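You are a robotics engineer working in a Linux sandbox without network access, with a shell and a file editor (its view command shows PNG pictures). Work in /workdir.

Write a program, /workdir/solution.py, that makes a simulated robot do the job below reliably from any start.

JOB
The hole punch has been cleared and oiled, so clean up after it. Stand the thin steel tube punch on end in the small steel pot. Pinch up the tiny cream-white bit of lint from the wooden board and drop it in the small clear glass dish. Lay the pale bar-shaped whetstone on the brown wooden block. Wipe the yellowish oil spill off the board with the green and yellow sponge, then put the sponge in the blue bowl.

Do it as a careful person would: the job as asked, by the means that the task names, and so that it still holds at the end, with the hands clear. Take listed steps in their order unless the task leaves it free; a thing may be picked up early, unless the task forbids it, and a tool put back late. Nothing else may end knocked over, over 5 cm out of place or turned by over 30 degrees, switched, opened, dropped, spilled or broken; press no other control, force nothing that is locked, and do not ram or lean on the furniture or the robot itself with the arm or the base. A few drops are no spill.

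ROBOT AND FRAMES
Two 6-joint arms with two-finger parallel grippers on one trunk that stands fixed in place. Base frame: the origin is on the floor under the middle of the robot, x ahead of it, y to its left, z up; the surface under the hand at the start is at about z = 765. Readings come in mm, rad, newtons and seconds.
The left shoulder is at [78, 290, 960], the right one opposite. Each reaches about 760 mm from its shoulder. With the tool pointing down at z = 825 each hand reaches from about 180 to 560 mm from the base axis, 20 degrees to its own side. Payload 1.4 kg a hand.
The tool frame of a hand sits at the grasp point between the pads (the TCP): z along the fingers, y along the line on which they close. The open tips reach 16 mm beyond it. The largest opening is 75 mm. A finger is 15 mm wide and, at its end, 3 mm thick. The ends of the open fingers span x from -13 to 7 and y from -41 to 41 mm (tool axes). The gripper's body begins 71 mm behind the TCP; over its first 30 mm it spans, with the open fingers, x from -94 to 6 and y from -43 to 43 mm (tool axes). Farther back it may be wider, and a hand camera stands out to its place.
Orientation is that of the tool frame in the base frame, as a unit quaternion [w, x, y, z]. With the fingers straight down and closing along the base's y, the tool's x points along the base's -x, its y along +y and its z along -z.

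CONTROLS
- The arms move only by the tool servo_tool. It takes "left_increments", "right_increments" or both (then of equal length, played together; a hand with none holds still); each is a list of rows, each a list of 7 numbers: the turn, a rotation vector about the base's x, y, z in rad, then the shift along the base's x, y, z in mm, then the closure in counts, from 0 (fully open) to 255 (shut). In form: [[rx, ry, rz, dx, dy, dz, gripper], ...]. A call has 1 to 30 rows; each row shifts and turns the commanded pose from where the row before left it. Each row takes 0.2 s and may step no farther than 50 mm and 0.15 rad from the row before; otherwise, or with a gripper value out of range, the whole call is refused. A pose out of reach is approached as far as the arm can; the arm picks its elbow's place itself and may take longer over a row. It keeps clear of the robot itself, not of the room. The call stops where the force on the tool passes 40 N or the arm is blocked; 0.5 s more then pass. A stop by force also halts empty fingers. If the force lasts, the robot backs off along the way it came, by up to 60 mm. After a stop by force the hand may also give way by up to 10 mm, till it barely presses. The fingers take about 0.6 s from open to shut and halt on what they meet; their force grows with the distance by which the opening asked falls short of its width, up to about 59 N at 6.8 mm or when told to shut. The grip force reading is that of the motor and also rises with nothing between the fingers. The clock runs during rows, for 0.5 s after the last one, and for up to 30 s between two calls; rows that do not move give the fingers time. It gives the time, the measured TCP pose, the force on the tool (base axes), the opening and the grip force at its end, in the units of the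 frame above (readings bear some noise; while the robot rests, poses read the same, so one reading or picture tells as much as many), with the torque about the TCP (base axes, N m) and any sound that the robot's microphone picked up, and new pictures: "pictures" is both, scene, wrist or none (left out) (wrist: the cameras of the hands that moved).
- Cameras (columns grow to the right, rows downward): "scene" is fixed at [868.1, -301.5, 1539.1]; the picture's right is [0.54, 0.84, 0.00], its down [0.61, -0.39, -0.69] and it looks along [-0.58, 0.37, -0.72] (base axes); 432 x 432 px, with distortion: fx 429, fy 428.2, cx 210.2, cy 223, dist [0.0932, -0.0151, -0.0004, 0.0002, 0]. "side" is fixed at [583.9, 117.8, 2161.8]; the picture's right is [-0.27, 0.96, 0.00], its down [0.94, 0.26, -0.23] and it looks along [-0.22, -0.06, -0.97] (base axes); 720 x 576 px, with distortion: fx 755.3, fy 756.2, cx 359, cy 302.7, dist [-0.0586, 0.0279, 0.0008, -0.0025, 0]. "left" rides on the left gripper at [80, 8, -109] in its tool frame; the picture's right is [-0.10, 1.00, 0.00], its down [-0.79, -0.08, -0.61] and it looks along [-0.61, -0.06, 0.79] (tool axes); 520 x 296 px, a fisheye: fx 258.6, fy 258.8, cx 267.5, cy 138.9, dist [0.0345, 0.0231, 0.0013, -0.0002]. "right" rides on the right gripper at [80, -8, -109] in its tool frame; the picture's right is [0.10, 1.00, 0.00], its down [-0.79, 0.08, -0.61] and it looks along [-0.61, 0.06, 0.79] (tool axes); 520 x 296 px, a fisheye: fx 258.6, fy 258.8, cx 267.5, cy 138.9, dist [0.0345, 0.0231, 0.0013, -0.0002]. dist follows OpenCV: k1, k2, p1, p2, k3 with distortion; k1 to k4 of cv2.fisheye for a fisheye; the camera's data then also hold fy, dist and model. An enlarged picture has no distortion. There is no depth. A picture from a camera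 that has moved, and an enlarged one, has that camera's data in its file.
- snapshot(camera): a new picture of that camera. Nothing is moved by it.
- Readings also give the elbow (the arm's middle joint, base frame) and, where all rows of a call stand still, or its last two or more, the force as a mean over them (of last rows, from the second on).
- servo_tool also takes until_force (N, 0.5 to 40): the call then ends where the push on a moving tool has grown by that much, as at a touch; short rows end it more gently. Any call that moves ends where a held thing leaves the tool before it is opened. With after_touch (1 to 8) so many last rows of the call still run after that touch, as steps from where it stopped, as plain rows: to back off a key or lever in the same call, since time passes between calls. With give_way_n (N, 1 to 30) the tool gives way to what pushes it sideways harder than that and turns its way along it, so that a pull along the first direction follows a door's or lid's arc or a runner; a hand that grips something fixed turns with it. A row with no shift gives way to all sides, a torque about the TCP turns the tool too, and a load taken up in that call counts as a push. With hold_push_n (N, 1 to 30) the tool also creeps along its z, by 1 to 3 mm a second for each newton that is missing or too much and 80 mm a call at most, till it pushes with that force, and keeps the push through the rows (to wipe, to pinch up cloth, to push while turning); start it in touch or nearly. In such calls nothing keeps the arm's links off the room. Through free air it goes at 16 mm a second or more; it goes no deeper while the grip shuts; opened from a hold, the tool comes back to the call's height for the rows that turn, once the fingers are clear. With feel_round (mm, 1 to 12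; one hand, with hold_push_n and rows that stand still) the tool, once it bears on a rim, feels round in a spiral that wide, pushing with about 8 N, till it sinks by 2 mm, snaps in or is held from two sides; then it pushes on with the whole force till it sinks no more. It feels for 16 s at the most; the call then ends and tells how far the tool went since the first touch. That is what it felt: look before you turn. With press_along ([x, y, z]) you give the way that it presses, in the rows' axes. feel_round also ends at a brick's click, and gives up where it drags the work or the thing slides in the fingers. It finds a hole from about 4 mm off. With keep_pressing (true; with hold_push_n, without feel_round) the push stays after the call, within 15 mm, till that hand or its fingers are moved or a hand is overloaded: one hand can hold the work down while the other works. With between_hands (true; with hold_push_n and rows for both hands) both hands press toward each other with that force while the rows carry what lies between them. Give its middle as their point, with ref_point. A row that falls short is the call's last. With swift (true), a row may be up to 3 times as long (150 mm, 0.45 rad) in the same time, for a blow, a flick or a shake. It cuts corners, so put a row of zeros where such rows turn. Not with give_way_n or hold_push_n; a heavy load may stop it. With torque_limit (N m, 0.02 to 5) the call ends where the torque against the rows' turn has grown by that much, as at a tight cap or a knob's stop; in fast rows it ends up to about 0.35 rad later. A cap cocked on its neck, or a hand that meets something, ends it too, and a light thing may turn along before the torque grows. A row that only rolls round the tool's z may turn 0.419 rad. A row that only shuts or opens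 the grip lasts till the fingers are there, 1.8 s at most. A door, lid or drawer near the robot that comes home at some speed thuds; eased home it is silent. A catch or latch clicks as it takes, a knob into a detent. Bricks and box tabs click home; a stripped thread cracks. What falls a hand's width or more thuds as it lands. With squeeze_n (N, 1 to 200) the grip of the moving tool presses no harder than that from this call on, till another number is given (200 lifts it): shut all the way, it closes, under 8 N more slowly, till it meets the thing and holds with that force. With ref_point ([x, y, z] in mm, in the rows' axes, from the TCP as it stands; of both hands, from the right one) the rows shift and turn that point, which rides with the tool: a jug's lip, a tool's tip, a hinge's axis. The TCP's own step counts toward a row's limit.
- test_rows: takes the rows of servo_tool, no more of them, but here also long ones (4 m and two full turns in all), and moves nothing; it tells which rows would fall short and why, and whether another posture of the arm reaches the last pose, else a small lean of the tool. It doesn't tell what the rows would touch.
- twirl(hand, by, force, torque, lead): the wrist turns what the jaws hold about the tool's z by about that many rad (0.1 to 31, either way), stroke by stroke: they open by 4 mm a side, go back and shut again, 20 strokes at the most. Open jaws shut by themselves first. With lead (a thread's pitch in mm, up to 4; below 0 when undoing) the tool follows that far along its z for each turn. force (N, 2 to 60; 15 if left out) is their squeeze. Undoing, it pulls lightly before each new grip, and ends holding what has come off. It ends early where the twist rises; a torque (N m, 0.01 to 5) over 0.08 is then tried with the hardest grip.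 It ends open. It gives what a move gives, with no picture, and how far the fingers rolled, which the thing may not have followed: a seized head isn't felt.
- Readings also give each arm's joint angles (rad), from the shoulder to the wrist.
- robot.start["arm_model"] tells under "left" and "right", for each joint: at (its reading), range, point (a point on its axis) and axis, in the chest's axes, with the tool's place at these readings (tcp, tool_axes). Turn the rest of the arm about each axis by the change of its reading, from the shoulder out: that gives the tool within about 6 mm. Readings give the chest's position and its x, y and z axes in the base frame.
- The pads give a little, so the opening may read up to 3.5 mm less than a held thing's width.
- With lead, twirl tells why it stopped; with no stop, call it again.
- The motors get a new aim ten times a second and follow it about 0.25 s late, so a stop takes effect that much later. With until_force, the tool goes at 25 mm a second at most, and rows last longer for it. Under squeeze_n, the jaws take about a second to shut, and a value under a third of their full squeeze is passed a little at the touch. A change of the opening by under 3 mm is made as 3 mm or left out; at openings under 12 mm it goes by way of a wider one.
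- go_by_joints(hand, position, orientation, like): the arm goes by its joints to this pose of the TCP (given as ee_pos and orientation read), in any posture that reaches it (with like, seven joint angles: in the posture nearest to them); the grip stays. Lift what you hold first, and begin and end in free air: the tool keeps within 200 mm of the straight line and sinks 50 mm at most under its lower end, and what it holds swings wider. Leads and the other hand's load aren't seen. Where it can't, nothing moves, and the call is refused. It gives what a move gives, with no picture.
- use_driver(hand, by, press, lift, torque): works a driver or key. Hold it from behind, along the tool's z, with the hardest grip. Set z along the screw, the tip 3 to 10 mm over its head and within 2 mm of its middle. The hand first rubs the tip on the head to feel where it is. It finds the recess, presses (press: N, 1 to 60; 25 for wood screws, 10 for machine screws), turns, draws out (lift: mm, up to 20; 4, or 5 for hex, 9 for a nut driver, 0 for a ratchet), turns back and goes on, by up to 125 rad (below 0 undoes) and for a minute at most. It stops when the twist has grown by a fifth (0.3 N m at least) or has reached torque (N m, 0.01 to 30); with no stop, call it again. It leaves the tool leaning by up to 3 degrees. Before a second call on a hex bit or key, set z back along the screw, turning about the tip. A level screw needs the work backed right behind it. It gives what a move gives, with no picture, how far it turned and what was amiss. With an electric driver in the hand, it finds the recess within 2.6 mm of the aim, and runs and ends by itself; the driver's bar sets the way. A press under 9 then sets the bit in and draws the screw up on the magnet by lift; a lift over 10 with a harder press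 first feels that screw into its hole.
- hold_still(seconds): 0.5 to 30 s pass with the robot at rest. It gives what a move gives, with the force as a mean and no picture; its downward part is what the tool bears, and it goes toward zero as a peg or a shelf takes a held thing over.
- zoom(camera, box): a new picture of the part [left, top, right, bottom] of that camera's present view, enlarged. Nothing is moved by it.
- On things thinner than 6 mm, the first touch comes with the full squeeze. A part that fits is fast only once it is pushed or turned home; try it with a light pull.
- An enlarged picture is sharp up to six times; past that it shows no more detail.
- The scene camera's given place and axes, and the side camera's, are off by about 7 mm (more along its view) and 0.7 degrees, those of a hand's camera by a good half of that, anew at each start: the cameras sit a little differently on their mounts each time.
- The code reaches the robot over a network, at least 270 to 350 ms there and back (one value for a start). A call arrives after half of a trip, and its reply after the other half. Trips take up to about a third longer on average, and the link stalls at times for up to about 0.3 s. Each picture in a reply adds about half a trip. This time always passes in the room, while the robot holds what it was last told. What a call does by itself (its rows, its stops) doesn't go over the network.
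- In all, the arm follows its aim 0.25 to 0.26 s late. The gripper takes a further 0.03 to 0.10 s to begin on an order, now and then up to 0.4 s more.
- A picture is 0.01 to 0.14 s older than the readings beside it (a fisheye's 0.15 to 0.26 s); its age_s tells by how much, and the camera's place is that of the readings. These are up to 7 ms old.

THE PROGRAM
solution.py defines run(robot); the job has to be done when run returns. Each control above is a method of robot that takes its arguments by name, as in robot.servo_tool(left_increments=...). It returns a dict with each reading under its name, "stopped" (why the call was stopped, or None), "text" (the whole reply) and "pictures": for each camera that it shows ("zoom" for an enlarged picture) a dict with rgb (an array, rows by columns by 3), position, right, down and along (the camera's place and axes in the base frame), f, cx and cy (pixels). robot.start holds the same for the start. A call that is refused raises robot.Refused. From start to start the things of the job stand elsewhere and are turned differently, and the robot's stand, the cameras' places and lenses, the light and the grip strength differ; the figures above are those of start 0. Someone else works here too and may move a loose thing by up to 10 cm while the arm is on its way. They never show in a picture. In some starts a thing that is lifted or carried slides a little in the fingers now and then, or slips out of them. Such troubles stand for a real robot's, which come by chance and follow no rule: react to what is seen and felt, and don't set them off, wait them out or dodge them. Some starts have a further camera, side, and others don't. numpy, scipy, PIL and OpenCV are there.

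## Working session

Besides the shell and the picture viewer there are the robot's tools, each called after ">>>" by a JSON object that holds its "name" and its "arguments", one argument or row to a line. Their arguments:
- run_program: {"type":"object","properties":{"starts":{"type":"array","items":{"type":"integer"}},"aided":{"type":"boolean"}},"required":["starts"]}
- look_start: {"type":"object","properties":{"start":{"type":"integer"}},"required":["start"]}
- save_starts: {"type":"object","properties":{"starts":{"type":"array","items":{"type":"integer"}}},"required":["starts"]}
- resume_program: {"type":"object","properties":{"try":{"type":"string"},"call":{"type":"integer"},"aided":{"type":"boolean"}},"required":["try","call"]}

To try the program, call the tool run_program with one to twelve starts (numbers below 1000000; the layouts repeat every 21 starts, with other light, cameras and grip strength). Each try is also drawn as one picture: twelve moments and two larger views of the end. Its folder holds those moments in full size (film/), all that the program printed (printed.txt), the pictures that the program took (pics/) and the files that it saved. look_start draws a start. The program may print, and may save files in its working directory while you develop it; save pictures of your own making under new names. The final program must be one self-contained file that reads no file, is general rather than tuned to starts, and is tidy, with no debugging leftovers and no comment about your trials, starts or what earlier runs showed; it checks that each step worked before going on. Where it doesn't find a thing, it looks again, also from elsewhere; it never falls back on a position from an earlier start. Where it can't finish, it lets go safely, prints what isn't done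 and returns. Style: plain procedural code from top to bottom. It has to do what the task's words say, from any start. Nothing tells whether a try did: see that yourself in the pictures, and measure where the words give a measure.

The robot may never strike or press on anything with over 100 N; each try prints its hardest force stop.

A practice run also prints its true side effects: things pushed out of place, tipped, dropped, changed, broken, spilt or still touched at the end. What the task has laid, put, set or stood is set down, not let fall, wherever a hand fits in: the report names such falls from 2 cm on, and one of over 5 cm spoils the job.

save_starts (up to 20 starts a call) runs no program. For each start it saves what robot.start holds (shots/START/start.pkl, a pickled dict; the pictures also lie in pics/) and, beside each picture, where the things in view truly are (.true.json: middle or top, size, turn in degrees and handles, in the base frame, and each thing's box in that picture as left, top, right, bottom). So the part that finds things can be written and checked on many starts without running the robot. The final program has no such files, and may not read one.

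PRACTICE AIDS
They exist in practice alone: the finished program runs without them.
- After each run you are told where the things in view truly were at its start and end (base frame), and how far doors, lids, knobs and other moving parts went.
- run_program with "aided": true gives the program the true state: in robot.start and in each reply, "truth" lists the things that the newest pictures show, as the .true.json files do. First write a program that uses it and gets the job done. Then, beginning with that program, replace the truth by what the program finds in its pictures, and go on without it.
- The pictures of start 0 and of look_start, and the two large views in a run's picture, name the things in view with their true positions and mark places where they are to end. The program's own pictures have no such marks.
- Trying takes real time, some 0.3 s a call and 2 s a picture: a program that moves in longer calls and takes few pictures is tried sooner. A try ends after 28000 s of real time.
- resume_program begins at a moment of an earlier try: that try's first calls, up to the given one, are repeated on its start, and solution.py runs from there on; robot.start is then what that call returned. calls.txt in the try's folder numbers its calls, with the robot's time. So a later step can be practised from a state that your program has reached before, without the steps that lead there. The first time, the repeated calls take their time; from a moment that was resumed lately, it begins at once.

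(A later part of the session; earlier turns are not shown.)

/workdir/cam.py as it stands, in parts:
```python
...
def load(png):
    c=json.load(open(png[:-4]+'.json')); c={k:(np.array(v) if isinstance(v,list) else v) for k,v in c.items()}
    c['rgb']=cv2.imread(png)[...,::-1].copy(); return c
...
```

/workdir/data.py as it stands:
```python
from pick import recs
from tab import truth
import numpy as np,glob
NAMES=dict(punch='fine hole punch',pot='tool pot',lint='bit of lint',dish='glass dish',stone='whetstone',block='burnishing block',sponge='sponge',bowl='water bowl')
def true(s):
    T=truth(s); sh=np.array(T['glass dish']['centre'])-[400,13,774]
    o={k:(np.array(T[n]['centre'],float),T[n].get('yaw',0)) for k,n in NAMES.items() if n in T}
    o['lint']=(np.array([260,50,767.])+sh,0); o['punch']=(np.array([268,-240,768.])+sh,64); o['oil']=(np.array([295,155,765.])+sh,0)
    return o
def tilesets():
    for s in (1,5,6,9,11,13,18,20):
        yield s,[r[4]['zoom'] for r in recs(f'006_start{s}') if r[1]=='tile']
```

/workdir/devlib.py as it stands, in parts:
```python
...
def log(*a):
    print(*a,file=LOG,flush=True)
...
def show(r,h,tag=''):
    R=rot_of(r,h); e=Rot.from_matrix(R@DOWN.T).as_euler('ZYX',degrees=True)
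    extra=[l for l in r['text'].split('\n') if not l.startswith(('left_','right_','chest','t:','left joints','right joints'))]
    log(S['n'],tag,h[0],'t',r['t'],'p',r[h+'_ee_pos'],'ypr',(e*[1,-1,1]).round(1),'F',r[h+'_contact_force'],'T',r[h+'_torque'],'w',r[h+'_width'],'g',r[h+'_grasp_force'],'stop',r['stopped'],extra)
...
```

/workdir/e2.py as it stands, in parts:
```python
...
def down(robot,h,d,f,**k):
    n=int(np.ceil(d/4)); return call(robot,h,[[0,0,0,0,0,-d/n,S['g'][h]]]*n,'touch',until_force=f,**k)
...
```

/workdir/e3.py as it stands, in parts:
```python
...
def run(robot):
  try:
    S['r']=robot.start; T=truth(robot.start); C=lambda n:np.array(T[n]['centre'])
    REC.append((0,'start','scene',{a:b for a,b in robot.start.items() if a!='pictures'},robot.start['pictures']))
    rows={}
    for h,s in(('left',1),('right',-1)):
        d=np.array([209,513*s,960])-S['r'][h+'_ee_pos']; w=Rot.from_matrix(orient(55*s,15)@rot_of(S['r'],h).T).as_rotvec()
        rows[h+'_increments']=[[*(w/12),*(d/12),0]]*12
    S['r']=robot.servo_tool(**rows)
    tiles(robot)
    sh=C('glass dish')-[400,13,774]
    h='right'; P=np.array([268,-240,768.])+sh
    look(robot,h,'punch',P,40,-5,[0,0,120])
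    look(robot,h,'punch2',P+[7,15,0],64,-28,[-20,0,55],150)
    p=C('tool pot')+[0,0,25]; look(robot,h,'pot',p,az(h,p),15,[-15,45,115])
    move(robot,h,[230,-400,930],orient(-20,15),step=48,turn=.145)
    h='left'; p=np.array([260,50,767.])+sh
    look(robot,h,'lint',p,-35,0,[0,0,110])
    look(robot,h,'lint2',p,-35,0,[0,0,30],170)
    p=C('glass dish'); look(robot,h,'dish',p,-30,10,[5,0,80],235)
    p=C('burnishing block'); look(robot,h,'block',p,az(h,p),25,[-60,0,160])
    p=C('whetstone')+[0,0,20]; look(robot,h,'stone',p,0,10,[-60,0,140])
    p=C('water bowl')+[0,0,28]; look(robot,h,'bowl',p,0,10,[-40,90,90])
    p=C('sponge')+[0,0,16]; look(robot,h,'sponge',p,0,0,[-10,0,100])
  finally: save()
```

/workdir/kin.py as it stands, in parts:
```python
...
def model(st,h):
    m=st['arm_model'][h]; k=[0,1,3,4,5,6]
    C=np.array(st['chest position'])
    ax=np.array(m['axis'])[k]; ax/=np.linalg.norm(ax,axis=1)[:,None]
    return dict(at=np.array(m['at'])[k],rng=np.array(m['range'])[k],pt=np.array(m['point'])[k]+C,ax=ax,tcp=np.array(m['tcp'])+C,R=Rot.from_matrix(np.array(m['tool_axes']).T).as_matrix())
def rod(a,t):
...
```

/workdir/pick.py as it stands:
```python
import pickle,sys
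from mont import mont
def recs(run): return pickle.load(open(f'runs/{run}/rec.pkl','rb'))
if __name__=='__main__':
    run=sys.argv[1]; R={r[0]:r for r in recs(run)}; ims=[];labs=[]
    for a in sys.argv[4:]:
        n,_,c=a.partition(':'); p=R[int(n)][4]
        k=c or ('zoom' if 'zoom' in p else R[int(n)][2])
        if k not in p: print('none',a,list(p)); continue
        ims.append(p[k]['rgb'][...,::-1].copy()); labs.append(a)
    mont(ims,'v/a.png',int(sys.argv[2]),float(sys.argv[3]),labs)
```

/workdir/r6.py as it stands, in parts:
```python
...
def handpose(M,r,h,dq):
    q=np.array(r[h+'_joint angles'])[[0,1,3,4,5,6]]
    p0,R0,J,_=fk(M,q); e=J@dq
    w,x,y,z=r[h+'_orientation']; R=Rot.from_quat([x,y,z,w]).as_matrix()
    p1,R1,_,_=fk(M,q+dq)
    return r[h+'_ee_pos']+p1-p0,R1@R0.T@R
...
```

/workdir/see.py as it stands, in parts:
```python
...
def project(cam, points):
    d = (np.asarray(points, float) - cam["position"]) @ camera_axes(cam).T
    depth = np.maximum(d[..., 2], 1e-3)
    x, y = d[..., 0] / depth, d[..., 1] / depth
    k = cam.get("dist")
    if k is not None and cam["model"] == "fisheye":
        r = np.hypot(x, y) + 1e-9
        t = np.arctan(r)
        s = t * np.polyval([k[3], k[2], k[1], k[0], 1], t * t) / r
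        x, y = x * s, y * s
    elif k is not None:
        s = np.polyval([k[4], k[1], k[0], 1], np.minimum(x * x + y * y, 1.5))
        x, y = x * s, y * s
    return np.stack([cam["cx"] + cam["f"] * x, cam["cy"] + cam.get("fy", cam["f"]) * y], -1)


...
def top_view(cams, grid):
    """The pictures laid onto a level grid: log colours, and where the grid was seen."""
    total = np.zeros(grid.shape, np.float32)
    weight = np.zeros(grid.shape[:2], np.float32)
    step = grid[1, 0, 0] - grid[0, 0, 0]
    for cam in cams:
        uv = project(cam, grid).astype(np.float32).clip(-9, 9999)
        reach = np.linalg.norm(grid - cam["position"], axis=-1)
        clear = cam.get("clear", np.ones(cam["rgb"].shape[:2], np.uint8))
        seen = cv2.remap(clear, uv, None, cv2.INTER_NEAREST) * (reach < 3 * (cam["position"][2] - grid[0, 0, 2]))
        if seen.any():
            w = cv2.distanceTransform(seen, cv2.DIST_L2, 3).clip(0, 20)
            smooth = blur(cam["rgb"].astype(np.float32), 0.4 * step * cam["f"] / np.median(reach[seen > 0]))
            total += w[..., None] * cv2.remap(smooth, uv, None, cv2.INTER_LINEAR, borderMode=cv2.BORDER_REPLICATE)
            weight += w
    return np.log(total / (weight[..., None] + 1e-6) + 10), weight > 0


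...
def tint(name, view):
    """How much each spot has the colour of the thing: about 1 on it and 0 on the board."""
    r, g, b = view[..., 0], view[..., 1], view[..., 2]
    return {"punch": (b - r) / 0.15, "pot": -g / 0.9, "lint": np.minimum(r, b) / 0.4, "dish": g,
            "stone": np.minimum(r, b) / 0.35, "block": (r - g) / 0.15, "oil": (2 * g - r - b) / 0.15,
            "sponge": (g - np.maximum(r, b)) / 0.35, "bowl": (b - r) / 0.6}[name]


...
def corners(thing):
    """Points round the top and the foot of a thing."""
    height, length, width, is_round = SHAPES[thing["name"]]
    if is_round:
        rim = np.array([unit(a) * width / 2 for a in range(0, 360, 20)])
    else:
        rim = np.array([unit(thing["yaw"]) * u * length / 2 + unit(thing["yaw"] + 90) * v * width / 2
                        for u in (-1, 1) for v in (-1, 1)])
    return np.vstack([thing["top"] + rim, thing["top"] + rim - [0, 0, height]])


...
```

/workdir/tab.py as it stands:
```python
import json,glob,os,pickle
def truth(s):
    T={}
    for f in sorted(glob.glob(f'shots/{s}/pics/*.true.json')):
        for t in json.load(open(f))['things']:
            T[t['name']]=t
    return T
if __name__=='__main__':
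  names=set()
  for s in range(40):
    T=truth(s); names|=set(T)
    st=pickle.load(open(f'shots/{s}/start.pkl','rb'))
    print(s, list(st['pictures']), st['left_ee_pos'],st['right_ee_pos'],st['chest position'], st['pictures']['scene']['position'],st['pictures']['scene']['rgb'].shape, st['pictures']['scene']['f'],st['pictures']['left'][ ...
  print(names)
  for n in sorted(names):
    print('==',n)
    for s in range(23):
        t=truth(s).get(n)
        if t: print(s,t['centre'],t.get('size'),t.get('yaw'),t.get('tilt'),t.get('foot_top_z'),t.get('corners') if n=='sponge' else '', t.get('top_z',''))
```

```bash
cd /workdir; cat > core.py <<'E'
"""Clean up after the hole punch.

The scene camera maps the board and finds the things on it. Before each grasp and each release the
hand's camera is matched to that map, which tells where the hand truly is. Lengths are in mm,
headings and pitches in degrees, joint angles in rad.
"""
import itertools
from types import SimpleNamespace

import cv2
import numpy as np
from scipy.optimize import least_squares
from scipy.spatial import ConvexHull
from scipy.spatial.transform import Rotation

BOARD = 765.0
WORK_AREA = (170, 770, -470, 540)
UP = np.array([0.0, 0.0, 1.0])

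# Height, length and width of each thing, whether it is round, and the least score that counts as seen.
# The things are looked for in this order, the plainest first.
SHAPES = {
    "bowl": (56, 140, 140, True, 0.45),
    "sponge": (32, 88, 58, False, 0.40),
    "block": (22, 118, 68, False, 0.42),
    "pot": (50, 48, 48, True, 0.52),
    "stone": (45, 197, 38, False, 0.45),
    "dish": (17, 53, 53, True, 0.36),
    "oil": (0, 62, 62, True, 0.50),
    "punch": (3, 78, 7, False, 0.36),
    "lint": (3, 8, 8, True, 0.40),
}

# How each thing is taken and put down. pad: the place along the fingers that grips it, at `level` over
# the board and `shifts` from its middle; pitches: the leans of the hand, the best first; press: how far
# the fingertips are pressed onto the board; widths: the openings that mean it is held; rest: the height
# over the board at which it is let go; rise: the height over that place from which it is lowered.
HANDLING = {
    "punch": SimpleNamespace(goal="pot", pad=12, level=4, shifts=(17,), pitches=(-28, -22, -15, -8, 0), opening=30,
                             press=12, squeeze=200, widths=(2, 10), weight=0, rest=32, rise=62, release=18),
    "lint": SimpleNamespace(goal="dish", pad=13, level=3, shifts=(0,), pitches=(0, 10, 20, 30, 40), opening=27,
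                            press=12, squeeze=200, widths=(1, 12), weight=0, rest=16, rise=55, release=24),
    "stone": SimpleNamespace(goal="block", pad=0, level=32, shifts=(0, -8, -16), pitches=range(15, 56, 5), opening=56,
                             press=0, squeeze=200, widths=(25, 48), weight=6.5, rest=22, rise=28, release=56),
    "sponge": SimpleNamespace(goal="bowl", pad=0, level=27, shifts=(0,), pitches=(10, 0, 20, 30, 40), opening=75,
                              press=0, squeeze=12, widths=(15, 66), weight=0, rest=24, rise=52, release=75),
}

JOINTS = [0, 1, 3, 4, 5, 6]
STIFFNESS = np.array([80, 80, 80, 10, 10, 10]) * 1000.0
ERROR_SPREAD = np.array([0.015, 0.015, 0.015, 0.04, 0.04, 0.05, 10, 10, 4])
LEAST_ELBOW = 0.62


class Setback(Exception):
    """A step went wrong and has to be begun again."""


# ---------------------------------------------------------------- geometry

def unit(yaw):
    a = np.radians(yaw)
    return np.array([np.cos(a), np.sin(a), 0.0])


def facing(heading, pitch):
    """The tool's axes with the fingers down and leaning by `pitch` toward `heading`."""
    return Rotation.from_euler("ZY", [heading, -pitch], degrees=True).as_matrix() @ np.diag([-1.0, 1, -1])


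def turned(rotvec):
    return Rotation.from_rotvec(rotvec).as_matrix()


def turn_between(start, end):
    return Rotation.from_matrix(end @ np.swapaxes(start, -1, -2)).as_rotvec()


def outside(name, yaw, x, y):
    """How far the offsets x, y from a thing's middle lie outside its outline."""
    _, length, width, is_round, _ = SHAPES[name]
    if is_round:
        return np.hypot(x, y) - width / 2
    c, s, _ = unit(yaw)
    return np.maximum(abs(c * x + s * y) - length / 2, abs(c * y - s * x) - width / 2)


def body_of(thing):
    """Points round the top and the foot of a thing."""
    height, length, width, is_round, _ = SHAPES[thing.name]
    if is_round:
        rim = [unit(a) * width / 2 for a in range(0, 360, 20)]
    else:
        rim = [unit(thing.yaw) * u * length + unit(thing.yaw + 90) * v * width
               for u in np.linspace(-0.5, 0.5, 11) for v in (-0.5, 0, 0.5)]
    return np.vstack([thing.top + rim, thing.top + rim - height * UP])


def hand_parts(opening):
    """Points on the two fingers, the gripper's body and its camera, in the tool frame."""
    profile = ((16, -4, 3), (0, -13, 6), (-15, -30, 10), (-30, -48, 15), (-43, -65, 20), (-55, -80, 24), (-71, -94, 24))
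    fingers = [[(x, side * (opening / 2 + y), z) for z, back, thick in profile
                for x in np.linspace(back, 6, 4) for y in (0, thick)] for side in (-1, 1)]
    body = list(itertools.product(np.linspace(-94, 6, 5), np.linspace(-55, 55, 5), (-71, -100, -130)))
    camera = list(itertools.product((35, 65, 96), (-24, 0, 24), (-92, -126)))
    return [np.array(part, float) for part in (*fingers, body, camera)]


def clearance(job, points, places, axes, skip):
    """For each pose, the least distance from the tool's points to the things that are not skipped."""
    world = places[:, None] + points @ np.swapaxes(axes, 1, 2)
    gaps = [np.maximum(outside(t.name, t.yaw, world[..., 0] - t.top[0], world[..., 1] - t.top[1]),
                       world[..., 2] - t.top[2]).min(1)
            for name, t in job.things.items() if name not in (*skip, "oil", "lint")]
    return np.min(gaps + [np.full(len(places), 100.0)], 0)


# ---------------------------------------------------------------- pictures

def project(cam, points):
    d = (np.asarray(points, float) - cam["position"]) @ np.array([cam["right"], cam["down"], cam["along"]]).T
    depth = np.maximum(d[..., 2], 1e-3)
    x, y = d[..., 0] / depth, d[..., 1] / depth
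    k, scale = cam.get("dist"), 1
    if k is not None and cam["model"] == "fisheye":
        r = np.hypot(x, y) + 1e-9
        scale = np.arctan(r) * np.polyval([k[3], k[2], k[1], k[0], 1], np.arctan(r) ** 2) / r
    elif k is not None:
        scale = np.polyval([k[4], k[1], k[0], 1], np.minimum(x * x + y * y, 1.5))
    return np.stack([cam["cx"] + cam["f"] * x * scale, cam["cy"] + cam.get("fy", cam["f"]) * y * scale], -1)


def carried(cam, axes, place):
    """The camera turned by `axes` about the origin and then shifted to `place`."""
    return dict(cam, position=axes @ cam["position"] + place, **{k: axes @ cam[k] for k in ("right", "down", "along")})


def hide(cam, bodies, margin):
    """The camera with these convex bodies, grown by the margin, left out of its view."""
    clear = cam.get("clear", np.ones(cam["rgb"].shape[:2], np.uint8)).copy()
    grow = margin * np.vstack([np.eye(3), -np.eye(3)])
    for body in bodies:
        points = (body[:, None] + grow).reshape(-1, 3)
        points = points[(points - cam["position"]) @ cam["along"] > 5]
        if len(points):
            cv2.fillConvexPoly(clear, cv2.convexHull(project(cam, points).clip(-9999, 9999).astype(np.int32)), 0)
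    return dict(cam, clear=clear)


def around(place, half):
    return (max(place[0] - half, WORK_AREA[0] - 40), min(place[0] + half, WORK_AREA[1] + 40),
            max(place[1] - half, WORK_AREA[2] - 40), min(place[1] + half, WORK_AREA[3] + 40))


def level_grid(area, z, step):
    x, y = np.meshgrid(np.arange(area[0], area[1], step), np.arange(area[2], area[3], step), indexing="ij")
    return np.stack([x, y, np.full(x.shape, float(z))], -1)


def blur(image, sigma):
    return cv2.GaussianBlur(image, (0, 0), sigma)


def top_view(cams, grid):
    """The pictures laid onto a level grid: the logarithms of the colours, and where the grid is seen."""
    total = np.zeros(grid.shape, np.float32)
    weight = np.zeros(grid.shape[:2], np.float32)
    step = grid[1, 0, 0] - grid[0, 0, 0]
    for cam in cams:
        uv = project(cam, grid).astype(np.float32).clip(-9, 9999)
        distance = np.linalg.norm(grid - cam["position"], axis=-1)
        seen = cv2.remap(hide(cam, [], 0)["clear"], uv, None, cv2.INTER_NEAREST)
        seen *= distance < 3.5 * (cam["position"][2] - grid[0, 0, 2])
        if seen.any():
            w = cv2.distanceTransform(seen, cv2.DIST_L2, 3).clip(0, 20)
            smooth = blur(cam["rgb"].astype(np.float32), 0.4 * step * cam["f"] / np.median(distance[seen > 0]))
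            total += w[..., None] * cv2.remap(smooth, uv, None, cv2.INTER_LINEAR, borderMode=cv2.BORDER_REPLICATE)
            weight += w
    return np.log(total / (weight[..., None] + 1e-6) + 10), weight > 0


def against_board(view, seen, size):
    """The view less the running median of its colours over `size` pixels."""
    filled = np.where(seen[..., None], view, np.median(view[seen], 0))
    median = cv2.medianBlur((filled * 45).round().astype(np.uint8), min(int(size) | 1, 151))
    return ((view - median / 45) * seen[..., None]).astype(np.float32)


def tint(name, view):
    """How much each spot has the colour of the thing: about 1 on it and 0 on the board."""
    r, g, b = view[..., 0], view[..., 1], view[..., 2]
    return {"bowl": (b - r) / 0.6, "sponge": (g - np.maximum(r, b)) / 0.35, "block": (r - g) / 0.15, "pot": -g / 0.9,
            "stone": (b - 0.6 * r) / 0.2, "dish": g, "oil": (2 * g - r - b) / 0.15, "punch": (b - r) / 0.15,
            "lint": np.minimum(r, b) / 0.4}[name]


def edge_field(view, seen, faint):
    """Edges as complex numbers: twice the gradient's angle, and of length 1 where they are not faint."""
    g = (cv2.Sobel(view, cv2.CV_32F, 0, 1) + 1j * cv2.Sobel(view, cv2.CV_32F, 1, 0)) / 8
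    return (g * g).mean(2) / ((abs(g) ** 2).mean(2) + faint ** 2) * cv2.erode(seen.astype(np.uint8), np.ones((3, 3)))


def mean_under(image, kernel):
    """At every place, the image's mean under the kernel; for complex ones, the part that agrees."""
    kernel = kernel / abs(kernel).sum()
    parts = [(image.real, kernel.real)] + [(image.imag, kernel.imag)] * np.iscomplexobj(image)
    return sum(cv2.filter2D(i.astype(np.float32), -1, k.astype(np.float32), borderType=cv2.BORDER_CONSTANT)
               for i, k in parts)


def board_edges(tiles):
    """The edges of the largest wood-coloured region, as half planes."""
    grid = level_grid(WORK_AREA, BOARD, 4)
    view, seen = top_view(tiles, grid)
    view = view - np.median(view[seen], 0)
    wood = seen & (abs(view[..., 0] - view[..., 2]) < 0.15) & (view[..., 1] > -0.6)
    wood = cv2.morphologyEx(wood.astype(np.uint8), cv2.MORPH_OPEN, np.ones((7, 7)))
    _, labels, stats, _ = cv2.connectedComponentsWithStats(cv2.dilate(wood, np.ones((9, 9))))
    return ConvexHull(grid[(labels == 1 + stats[1:, 4].argmax()) & (wood > 0)][:, :2]).equations


def off_board(job, points):
    return (points[..., :2] @ job.edges[:, :2].T + job.edges[:, 2]).max(-1)


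def best_match(job, name, cams, centre, reach, step, yaws, lift):
    """The place and turn within reach of the centre at which the thing's outline and colour fit best."""
    height, length, width, is_round, _ = SHAPES[name]
    grid = level_grid(around(centre, reach + length / 2 + width / 4 + height + 35), BOARD + lift + height, step)
    view, seen = top_view(cams, grid)
    best = SimpleNamespace(name=name, top=centre, yaw=yaws[0], score=0.0)
    if not seen.any():
        return best
    edges = edge_field(view, seen, 0.02 if name == "dish" else 0.035)
    view = against_board(view, seen, (30 + 3 * width + length / 2) / step)
    colour = tint(name, view).clip(-0.3, 1.3)
    clutter = np.where(seen, abs(view).max(2).clip(0, 0.6), 0.1)
    allowed = (np.linalg.norm((grid - centre)[..., :2], axis=-1) <= reach) & (off_board(job, grid) < 12)
    eye = cams[0]["position"]
    foot = (eye - centre)[:2] * height / (eye[2] - BOARD - lift)
    band = 4 + width / 8
    n = int((np.hypot(length, width) / 2 + np.linalg.norm(foot) + 3 * band) / step) + 2
    x, y = np.mgrid[-n:n + 1, -n:n + 1] * step
    for yaw in yaws[:1] if is_round else yaws:
        top = outside(name, yaw, x, y)
        taper = 20 if name == "bowl" else 0
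        body = np.min([outside(name, yaw, x - t * foot[0], y - t * foot[1]) + t * taper for t in np.linspace(0, 1, 9)], 0)
        normal = np.gradient(top, step, axis=0) + 1j * np.gradient(top, step, axis=1)
        outline = mean_under(edges, normal ** 2 * np.exp(-(top / max(0.8 * step, 0.02 * width + 0.8)) ** 2 / 2))
        if name == "dish":
            spoke = x - 0.55 * foot[0] + 1j * (y - 0.55 * foot[1])
            star = np.exp(8j * np.angle(spoke)) * (abs(spoke) > 4) * (abs(spoke) < 16)
            fine = colour - blur(colour, 2 / step)
            contrast = 1.3 * np.hypot(mean_under(fine, star.real), mean_under(fine, star.imag))
            contrast /= mean_under(abs(fine), abs(star)) + 0.02
        else:
            ring = (body > band / 3) & (body < 4 * band / 3)
            left = unit(yaw)[0] * y > unit(yaw)[1] * x
            halves = [unit(yaw)[0] * x > -unit(yaw)[1] * y] if is_round else []
            parts = [ring & a & b for a in (left, ~left) for b in (halves + [~h for h in halves] or [True])]
            beside = np.array([mean_under(colour, part * 1.0) for part in parts])
            contrast = mean_under(colour, (top < 0) * 1.0) - (beside.max(0) + beside.mean(0)) / 2
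        score = contrast if name == "oil" else np.sqrt(outline.clip(0) * contrast.clip(0))
        if name in ("dish", "punch", "lint"):
            score -= 2 * (mean_under(clutter, (body > 0.7 * band) * (body < 2.5 * band) * 1.0) - 0.08).clip(0)
        at = np.unravel_index((score * allowed).argmax(), score.shape)
        if allowed[at] and score[at] > best.score:
            best = SimpleNamespace(name=name, top=grid[at], yaw=yaw, score=float(score[at]))
    return best


def find(job, name, cams, near=None, reach=700, lift=0, least=None):
    """The thing as these pictures show it, within reach of where `near` is, or None."""
    centre, yaw = (near.top, near.yaw) if near else (np.array([470, 35, BOARD]), 0)
    step = 1.25 if name in ("dish", "punch", "lint") else 2 if name in ("pot", "oil") else 4
    rough = best_match(job, name, cams, centre, reach, step, yaw + np.arange(-90, 90, 6), lift)
    thing = best_match(job, name, cams, rough.top, 12, min(step, 2), rough.yaw + np.arange(-6, 7, 1.5), lift)
    return thing if max(rough.score, thing.score) >= (least or SHAPES[name][4]) else None


def grain(cams, grid):
    """The fine texture of the top view, and where it is seen."""
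    view, seen = top_view(cams, grid)
    w = seen.astype(np.float32)
    fine, coarse = (blur(view.mean(2) * w, s) / (blur(w, s) + 1e-4) for s in (0.7, 5))
    return np.tanh((fine - coarse) * w / 0.08), seen


def matching_spots(cam, tiles, grid, half, search, stride):
    """Spots of the board as the camera places them, and where the same spots lie on the map."""
    mine, seen = grain([cam], grid)
    mapped, known = grain(tiles, grid)
    mapped = cv2.copyMakeBorder(mapped, search, search, search, search, cv2.BORDER_CONSTANT)
    step = grid[1, 0, 0] - grid[0, 0, 0]
    pairs = []
    for i, j in itertools.product(range(half, grid.shape[0] - half, stride), range(half, grid.shape[1] - half, stride)):
        patch = np.s_[i - half:i + half + 1, j - half:j + half + 1]
        if (seen[patch] & known[patch]).mean() < 0.85:
            continue
        fit = cv2.matchTemplate(mapped[i - half:i + half + 2 * search + 1, j - half:j + half + 2 * search + 1],
                                mine[patch], cv2.TM_CCOEFF_NORMED)
        _, peak, _, (b, a) = cv2.minMaxLoc(fit)
        if peak > 0.4 and 0 < a < 2 * search and 0 < b < 2 * search:
            da, db = ((lo - hi) / (2 * (lo + hi - 2 * peak) - 1e-9)
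                      for lo, hi in ((fit[a - 1, b], fit[a + 1, b]), (fit[a, b - 1], fit[a, b + 1])))
            pairs.append((grid[i, j], grid[i, j] + step * np.array([a + da - search, b + db - search, 0])))
    return np.array(pairs)


def register(lens, place, axes, tiles):
    """The shift and turn of the tool that make its camera's picture agree with the map, or None."""
    def camera(change):
        return carried(lens, turned(change[3:]) @ axes, place + change[:3])

    change = np.zeros(6)
    area = around(place + 70 * axes[:, 2], 230 + (place[2] - BOARD) / 2)
    for step, half, search, stride, tolerance in ((2.5, 12, 26, 5, 4), (2.5, 12, 8, 6, 2.5), (1.25, 18, 5, 10, 1.5)):
        pairs = matching_spots(camera(change), tiles, level_grid(area, BOARD, step), half, search, stride)
        if len(pairs) < 20:
            return None
        agree = cv2.findHomography(pairs[:, 0, :2], pairs[:, 1, :2], cv2.RANSAC, tolerance, maxIters=3000)[1]
        pairs = pairs[agree.ravel() > 0]
        if len(pairs) < 20:
            return None
        pixels = project(camera(change), pairs[:, 0])
        change = least_squares(lambda c: np.r_[(project(camera(c), pairs[:, 1]) - pixels).ravel(), c[:3] / 6, c[3:] * 40],
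                               change, loss="soft_l1", x_scale=[2] * 3 + [0.01] * 3).x
    return change if len(pairs) >= 35 else None


def lens_shift(lens):
    """How far the camera truly sits from its given place, by the outline of the open fingers, and a score."""
    outer = ((40.3, 12), (41.3, 10), (42.2, 5), (43, 0), (44, -5), (45, -10), (46.7, -15), (48.5, -20), (50.5, -25),
             (52.5, -30))
    inner = ((36.2, 10), (35.2, 5), (34.2, 0), (33.2, -5))
    pairs = ([((y - 1.2, z), (y + 1.2, z)) for y, z in outer] + [((y + 1.2, z), (y - 1.2, z)) for y, z in inner]
             + [((38.6, 12), (38.6, 17.5))] * 4)
    points = np.array([[(6, side * pair[k][0], pair[k][1]) for side in (-1, 1) for pair in pairs] for k in (0, 1)])
    light = blur(np.log(lens["rgb"].mean(2).astype(np.float32) + 10), 0.6)
    axes = np.array([lens["right"], lens["down"], lens["along"]])
    shift = np.zeros(3)
    for across, along in ((np.arange(-11, 11.1, 0.5), np.arange(-10, 11, 2)), (np.arange(-0.6, 0.7, 0.2), np.arange(-2, 2.1, 0.5))):
        trials = shift + np.array(list(itertools.product(across, across, along))) @ axes
        on, off = (cv2.remap(light, uv, None, cv2.INTER_LINEAR)
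                   for uv in project(lens, points[:, None] - trials[None, :, None]).astype(np.float32))
        scores = (off - on).clip(-0.3, 0.9).mean(1)
        shift = trials[scores.argmax()]
    return shift, scores.max()


# ---------------------------------------------------------------- the arms

def make_arm(start, side):
    model = start["arm_model"][side]
    chest = np.array(start["chest position"])
    axes = np.array(model["axis"])[JOINTS]
    limits = np.array(model["range"])[JOINTS] + [0.04, -0.04]
    limits[2, 0] = LEAST_ELBOW
    return SimpleNamespace(side=side, sign=1 if side == "left" else -1, at=np.array(model["at"])[JOINTS], limits=limits,
                           pivots=np.array(model["point"])[JOINTS] + chest, axes=axes / np.linalg.norm(axes, axis=1)[:, None],
                           tcp=np.array(model["tcp"]) + chest, tool=Rotation.from_matrix(np.array(model["tool_axes"]).T).as_matrix(),
                           error=np.zeros(9), mount=np.zeros(3), mount_score=0.45, opening=75, weight=0, load=None)


def forward(arm, q):
    """For rows of joint angles: the tool's places and axes, the Jacobians and the joints' places."""
    turn, shift = np.eye(3)[None], np.zeros((len(q), 3))
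    axes, pivots = [], []
    for i in range(6):
        pivots.append(turn @ arm.pivots[i] + shift)
        turn = turn @ turned(np.outer(q[:, i] - arm.at[i], arm.axes[i]))
        shift = pivots[i] - turn @ arm.pivots[i]
        axes.append(turn @ arm.axes[i])
    places, axes, pivots = turn @ arm.tcp + shift, np.stack(axes, 1), np.stack(pivots, 1)
    jacobians = np.concatenate([np.cross(axes, places[:, None] - pivots), axes], 2).transpose(0, 2, 1)
    return places, turn @ arm.tool, jacobians, pivots


def inverse(arm, places, axes):
    """The joint readings that bring the tool nearest to these poses on the map, and what they miss by."""
    q = np.tile(arm.at, (len(places), 1))
    scale = np.array([1, 1, 1, 400, 400, 400])
    free = np.ones(q.shape)
    for _ in range(30):
        at, turn, jacobians, _ = forward(arm, q + arm.error[:6])
        miss = np.hstack([places - arm.error[6:] - at, turn_between(turn, axes)]) * scale
        jacobians = jacobians * scale[:, None]
        pull = (miss[:, None] @ jacobians)[:, 0]
        free = np.where(pull < 0, q > arm.limits[:, 0], q < arm.limits[:, 1])
        jacobians = jacobians * free[:, None]
        step = np.linalg.solve(jacobians.transpose(0, 2, 1) @ jacobians + 25 * np.eye(6), (pull * free)[..., None])[..., 0]
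        q = np.clip(q + step / np.maximum(1, abs(step).max(1, keepdims=True) / 0.4), *arm.limits.T)
    return q, np.linalg.norm(miss, axis=1)


def joints(job, arm):
    return np.array(job.now[arm.side + "_joint angles"])[None, JOINTS]


def pose(job, arm):
    """Where the tool truly is on the map, as far as is known."""
    places, axes, _, _ = forward(arm, joints(job, arm) + arm.error[:6])
    return places[0] + arm.error[6:], axes[0]


def bearing(arm, place):
    return np.degrees(np.arctan2(place[1] - arm.pivots[0, 1], place[0] - arm.pivots[0, 0]))


def tool_points(arm, opening, load):
    return np.vstack(hand_parts(opening) + ([load.points] if load else []))


def command_for(arm, q):
    """The pose to ask for so that the soft joints come to rest at q under the weight in the hand."""
    places, axes, _, _ = forward(arm, q + forward(arm, q)[2][:, 2] * arm.weight / STIFFNESS)
    return places[0], axes[0]


def servo(job, arm, steps, **options):
    """Play these turns and shifts; a stop by force or a lost load is a setback."""
    rows = [[*map(float, step), round(255 * (1 - arm.opening / 75))] for step in steps]
    for first in range(0, len(rows), 30):
        job.now = job.robot.servo_tool(**{arm.side + "_increments": rows[first:first + 30]}, **options)
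        if arm.load and job.now[arm.side + "_width"] < HANDLING[arm.load.name].widths[0]:
            name, arm.load, arm.weight = arm.load.name, None, 0
            job.things[name].top = pose(job, arm)[0]
            raise Setback(f"the {name} left the fingers")
        if job.now["stopped"]:
            raise Setback(job.now["stopped"])


def move(job, arm, place, axes, speed=40, weight=None):
    """Go straight to a pose, by `speed` mm a row; `weight` is what the hand bears from then on."""
    start, start_axes = command_for(arm, joints(job, arm))
    arm.weight = arm.weight if weight is None else weight
    end, end_axes = command_for(arm, inverse(arm, place[None], axes[None])[0])
    step = np.r_[turn_between(start_axes, end_axes), end - start]
    rows = int(max(np.linalg.norm(step[3:]) / speed, np.linalg.norm(step[:3]) / (0.04 + speed / 400))) + 1
    servo(job, arm, [step / rows] * rows)


def settle(job, arm, place, axes, speed=25, tolerance=2.5):
    """Go to a pose, and make up for what the joints' friction leaves of the way."""
    for _ in range(3):
        move(job, arm, place, axes, speed)
        if np.linalg.norm(pose(job, arm)[0] - place) < tolerance:
            break


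def grip(job, arm, opening, **options):
    arm.opening = opening
    servo(job, arm, np.zeros((3, 6)), **options)


def travel(job, arm, place, axes):
    """Go to a pose by the lowest way that keeps clear of the board and the things on it."""
    start, start_axes = pose(job, arm)
    points = tool_points(arm, job.now[arm.side + "_width"], arm.load)
    share = np.linspace(0, 1, 30)[:, None]
    turns = turned(share * turn_between(start_axes, axes)) @ start_axes
    for height in np.arange(min(start[2], place[2]), 1000, 10):
        first, last = (np.r_[p[:2], max(p[2], height)] for p in (start, place))
        way = first + share * (last - first)
        lowest = (way[:, 2:] + turns[:, 2] @ points.T).min()
        if lowest > BOARD + 25 and clearance(job, points, way, turns, [arm.load.name] if arm.load else []).min() > 20:
            break
    speed = 18 if arm.weight else 28 if arm.load else 40
    if first[2] > start[2] + 3:
        settle(job, arm, first, start_axes, speed, 8)
    move(job, arm, last, axes, speed)
    if last[2] > place[2] + 3:
        move(job, arm, place, axes, speed)


def park(job, arm):
    """Take the arm out of the scene camera's view of the board."""
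    place = arm.pivots[0] * [1, 1, 0] + 260 * unit(55 * arm.sign) + (BOARD + 195) * UP
    if np.linalg.norm(pose(job, arm)[0] - place) > 60:
        travel(job, arm, place, facing(55 * arm.sign, 15))


# ---------------------------------------------------------------- looking

def scene_pictures(job, area, span):
    """Enlarged pictures, each about `span` mm wide, that cover the area, with the robot left out of them."""
    cam = job.robot.start["pictures"]["scene"]
    size = np.array(cam["rgb"].shape[1::-1])
    grid = level_grid(area, BOARD + 20, 20).reshape(-1, 3)
    uv = project(cam, grid)
    uv = uv[((uv >= 0) & (uv < size)).all(1)]
    if len(uv) < 10:
        return []
    low, extent = uv.min(0), np.ptp(uv, axis=0)
    counts = np.ceil(extent / (span * cam["f"] / np.linalg.norm(grid.mean(0) - cam["position"]))).astype(int)
    side = int((extent / counts).max()) + 4
    pictures = []
    for corner in itertools.product(*(np.linspace(a, a + b - side, n) for a, b, n in zip(low, extent, counts))):
        left, top = np.clip(corner, 0, size - side).astype(int).tolist()
        if ((uv > [left, top]) & (uv < [left + side, top + side])).all(1).sum() > 8:
            pictures.append(job.robot.zoom(camera="scene", box=[left, top, left + side, top + side])["pictures"]["zoom"])
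    for arm in job.arms:
        place, axes = pose(job, arm)
        pivots = forward(arm, joints(job, arm) + arm.error[:6])[3][0] + arm.error[6:]
        parts = hand_parts(job.now[arm.side + "_width"]) + ([arm.load.points] if arm.load else [])
        links = [pivots[i:i + 2] for i in range(5)]
        pictures = [hide(hide(p, links, 65), [place + part @ axes.T for part in parts], 7) for p in pictures]
    return pictures


def hand_picture(job, arm, picture=None):
    """A picture of the hand's camera, placed on the map; what that takes corrects the arm's model."""
    picture = picture or job.robot.snapshot(camera=arm.side)["pictures"][arm.side]
    read_axes = Rotation.from_quat(np.roll(job.now[arm.side + "_orientation"], -1)).as_matrix()
    lens = carried(picture, read_axes.T, -read_axes.T @ job.now[arm.side + "_ee_pos"])
    width = job.now[arm.side + "_width"]
    if width > 74:
        shift, score = lens_shift(lens)
        if score > arm.mount_score:
            arm.mount, arm.mount_score = shift, score
    lens = hide(carried(lens, np.eye(3), arm.mount), hand_parts(width)[:3] + ([arm.load.points] if arm.load else []), 4)
    change = register(lens, *pose(job, arm), job.tiles)
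    if change is not None:
        effect = np.hstack([forward(arm, joints(job, arm) + arm.error[:6])[2][0], np.eye(6, 3)]) * ERROR_SPREAD
        noise = np.diag([0.5, 0.5, 0.5, 0.003, 0.003, 0.003]) ** 2
        arm.error = arm.error + ERROR_SPREAD * (effect.T @ np.linalg.solve(effect @ effect.T + noise, change))
    place, axes = pose(job, arm)
    return carried(lens, axes, place)


def without_others(job, cams, names):
    bodies = [body_of(job.things[name]) for name in names if name in job.things and name != "oil"]
    return [hide(cam, bodies, 7) for cam in cams]


def plainer_than(job, name):
    """The things that could be taken for this one, and those that are already put away."""
    order = list(SHAPES)
    return [other for other in order if other != name and (order.index(other) < order.index(name) or other in job.done)]


def survey(job):
    """Map the board afresh with the arms out of the way."""
    for arm in job.arms:
        park(job, arm)
    job.tiles = scene_pictures(job, WORK_AREA, 330)
    if job.edges is None:
        job.edges = board_edges(job.tiles)


def find_all(job):
    """Find on the map what is still to be dealt with: first where it was, then anywhere."""
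    for name in SHAPES:
        if name not in job.done:
            old = job.things.pop(name, None)
            cams = without_others(job, job.tiles, plainer_than(job, name))
            thing = old and find(job, name, cams, old, 140) or find(job, name, cams)
            if thing:
                job.things[name] = thing


def search(job, name):
    """Look over the board with the hands' cameras for a thing that the scene camera does not show."""
    for arm in job.arms:
        for heading, distance in itertools.product((15, -25, -60), (250, 400)):
            place = arm.pivots[0] * [1, 1, 0] + distance * unit(heading * arm.sign) + (BOARD + 150) * UP
            travel(job, arm, place, facing(heading * arm.sign, 10))
            thing = find(job, name, without_others(job, [hand_picture(job, arm)], plainer_than(job, name)))
            if thing:
                job.things[name] = thing
                return
        park(job, arm)
    raise Setback(f"the {name} is nowhere to be seen")


def has_moved(job, arm, name):
    """Look at the thing from where the hand is, note where it lies, and tell whether that is elsewhere."""
    old = job.things[name]
    others = [other for other in plainer_than(job, name) if not arm.load or other != arm.load.name]
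    close = without_others(job, [hand_picture(job, arm)], others)
    new = name in ("punch", "lint") and find(job, name, close, old, 12)
    if new:
        job.things[name] = new
    else:
        scene = without_others(job, scene_pictures(job, around(old.top, 120 + SHAPES[name][1] / 2), 480), others)
        new = find(job, name, scene, old, 120) or find(job, name, close, old, 120) or old
    moved = np.linalg.norm(new.top - old.top) > 12 or (not SHAPES[name][3] and abs(new.yaw - old.yaw) > 10)
    if moved:
        job.things[name] = new
    return moved


# ---------------------------------------------------------------- planning

def strain(job, arm, poses, rise, points, skip):
    """The cost of each pose: out of reach there or `rise` above, nearly stretched out, or close to things."""
    places, axes = (np.array(part) for part in zip(*poses))
    q, miss = inverse(arm, np.vstack([places, places + rise * UP]), np.vstack([axes, axes]))
    cost = 2 * miss.clip(0, 50) + 5 * (0.95 - q[:, 2]).clip(0) + 5 * (abs(q[:, 5]) - 1.6).clip(0)
    gap = clearance(job, points, places, axes, skip)
    return cost.reshape(2, -1).max(0) + 0.06 * (25 - gap).clip(0) + 0.4 * (5 - gap).clip(0)


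def grasp_pose(thing, turn, pitch, shift):
    how = HANDLING[thing.name]
    axes = facing(thing.yaw + turn, pitch)
    return np.r_[thing.top[:2], BOARD + how.level] + shift * unit(thing.yaw + turn) - how.pad * axes[:, 2], axes


def as_load(thing, place, axes):
    """The thing as the hand holds it at this pose: its points, and the one that is to go to the goal."""
    heading = np.degrees(np.arctan2(-axes[0, 1], axes[1, 1]))
    anchor = np.r_[thing.top[:2], BOARD]
    if thing.name == "punch":
        anchor += 3 * UP - 17 * unit(heading)
    anchor = (anchor - place) @ axes
    return SimpleNamespace(name=thing.name, points=(body_of(thing) - place) @ axes - [0, anchor[1], 0],
                           anchor=anchor * [1, 0, 1], pitch=np.degrees(np.arctan2(axes[:, 2] @ unit(heading), -axes[2, 2])),
                           taken=(place, axes))


def release_pose(job, arm, load):
    """The best pose in which to let go of the load at its goal, and its cost."""
    how = HANDLING[load.name]
    goal = job.things[how.goal]
    pitches = {"punch": (55, 48), "lint": (10, 20, 30, 40, 50), "stone": (load.pitch,),
               "sponge": (load.pitch, load.pitch + 10, load.pitch + 20, load.pitch - 10)}[load.name]
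    offsets = {"punch": (4,), "stone": (0, -7, -14, -21)}.get(load.name, (0,))
    ahead = bearing(arm, goal.top)
    poses, costs = [], []
    for swing, pitch, offset in itertools.product(range(-45, 46, 9), pitches, offsets):
        axes = facing(ahead + swing, pitch)
        poses.append((np.r_[goal.top[:2], BOARD + how.rest] + offset * unit(ahead) - axes @ load.anchor, axes))
        askew = abs(unit(ahead + swing) @ unit(goal.yaw + 90)) if load.name == "stone" else 0
        costs.append(0.005 * abs(swing) + 0.05 * abs(pitch - pitches[0]) + 0.1 * abs(offset - offsets[0]) + 0.4 * askew)
    costs += strain(job, arm, poses, how.rise, tool_points(arm, how.release, load), (load.name, how.goal))
    return poses[costs.argmin()], costs.min()


def choose_grasp(job, name):
    """The arm and the grasp with which the thing is best taken and brought to its goal."""
    thing, how = job.things[name], HANDLING[name]
    turns = range(-360, 361, 15 if name == "lint" else 180)
    options = []
    for arm in job.arms:
        grasps = [g for g in itertools.product(turns, how.pitches, how.shifts) if abs(thing.yaw + g[0]) <= 110]
        costs = strain(job, arm, [grasp_pose(thing, *g) for g in grasps], 40, tool_points(arm, how.opening, None), (name,))
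        for (turn, pitch, shift), cost in zip(grasps, costs):
            cost += (0.025 if name == "stone" else 0.08) * abs(pitch - how.pitches[0]) + 0.1 * abs(shift - how.shifts[0])
            options.append((cost + 0.005 * abs(thing.yaw + turn - bearing(arm, thing.top)), arm, (turn, pitch, shift)))
    best = (25, None, None)
    for cost, arm, grasp in sorted(options, key=lambda option: option[0])[:60]:
        if cost < best[0]:
            cost += release_pose(job, arm, as_load(thing, *grasp_pose(thing, *grasp)))[1]
            best = min(best, (cost, arm, grasp), key=lambda option: option[0])
    if best[1] is None:
        raise Setback(f"the {name} or the {how.goal} is out of reach")
    return best[1:]


# ---------------------------------------------------------------- the steps

def pick_up(job, name):
    """Take the thing and lift it off the board; returns the arm that holds it."""
    how = HANDLING[name]
    for _ in range(4):
        arm, grasp = choose_grasp(job, name)
        park(job, next(other for other in job.arms if other is not arm))
        place, axes = grasp_pose(job.things[name], *grasp)
        travel(job, arm, place + 90 * UP, axes)
        if not has_moved(job, arm, name):
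            place, axes = grasp_pose(job.things[name], *grasp)
            settle(job, arm, place + 38 * UP, axes, tolerance=5)
            if not has_moved(job, arm, name):
                break
    else:
        raise Setback(f"the {name} does not stay in its place")
    place, axes = grasp_pose(job.things[name], *grasp)
    arm.opening = how.opening
    settle(job, arm, place + (15 if how.press else 30) * UP, axes, 12, 2)
    if how.press:
        move(job, arm, place - how.press * UP, axes, 7)
    else:
        settle(job, arm, place, axes, 10, 4)
        if pose(job, arm)[0][2] > place[2] + 9:
            raise Setback(f"the fingers do not go down beside the {name}")
    grip(job, arm, 0, squeeze_n=how.squeeze)
    if not how.widths[0] <= job.now[arm.side + "_width"] <= how.widths[1]:
        raise Setback(f"the {name} is not between the fingers")
    place, axes = pose(job, arm)
    arm.load = as_load(job.things[name], place, axes)
    move(job, arm, place + (28 + how.press) * UP, axes, 12, how.weight)
    return arm


def let_go(job, arm, opening):
    """Open the fingers and draw them back."""
    arm.load = None
    grip(job, arm, opening)
    place, axes = pose(job, arm)
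    move(job, arm, place - 45 * axes[:, 2] + 20 * UP, axes, 15, 0)
    arm.opening = 75


def put_down(job, arm):
    """Bring the load over its goal, lower it and let go."""
    name, how = arm.load.name, HANDLING[arm.load.name]
    for _ in range(4):
        (place, axes), cost = release_pose(job, arm, arm.load)
        if cost > 25:
            raise Setback(f"the {how.goal} is out of reach")
        travel(job, arm, place + (how.rise + 8) * UP, axes)
        if not has_moved(job, arm, how.goal):
            break
    else:
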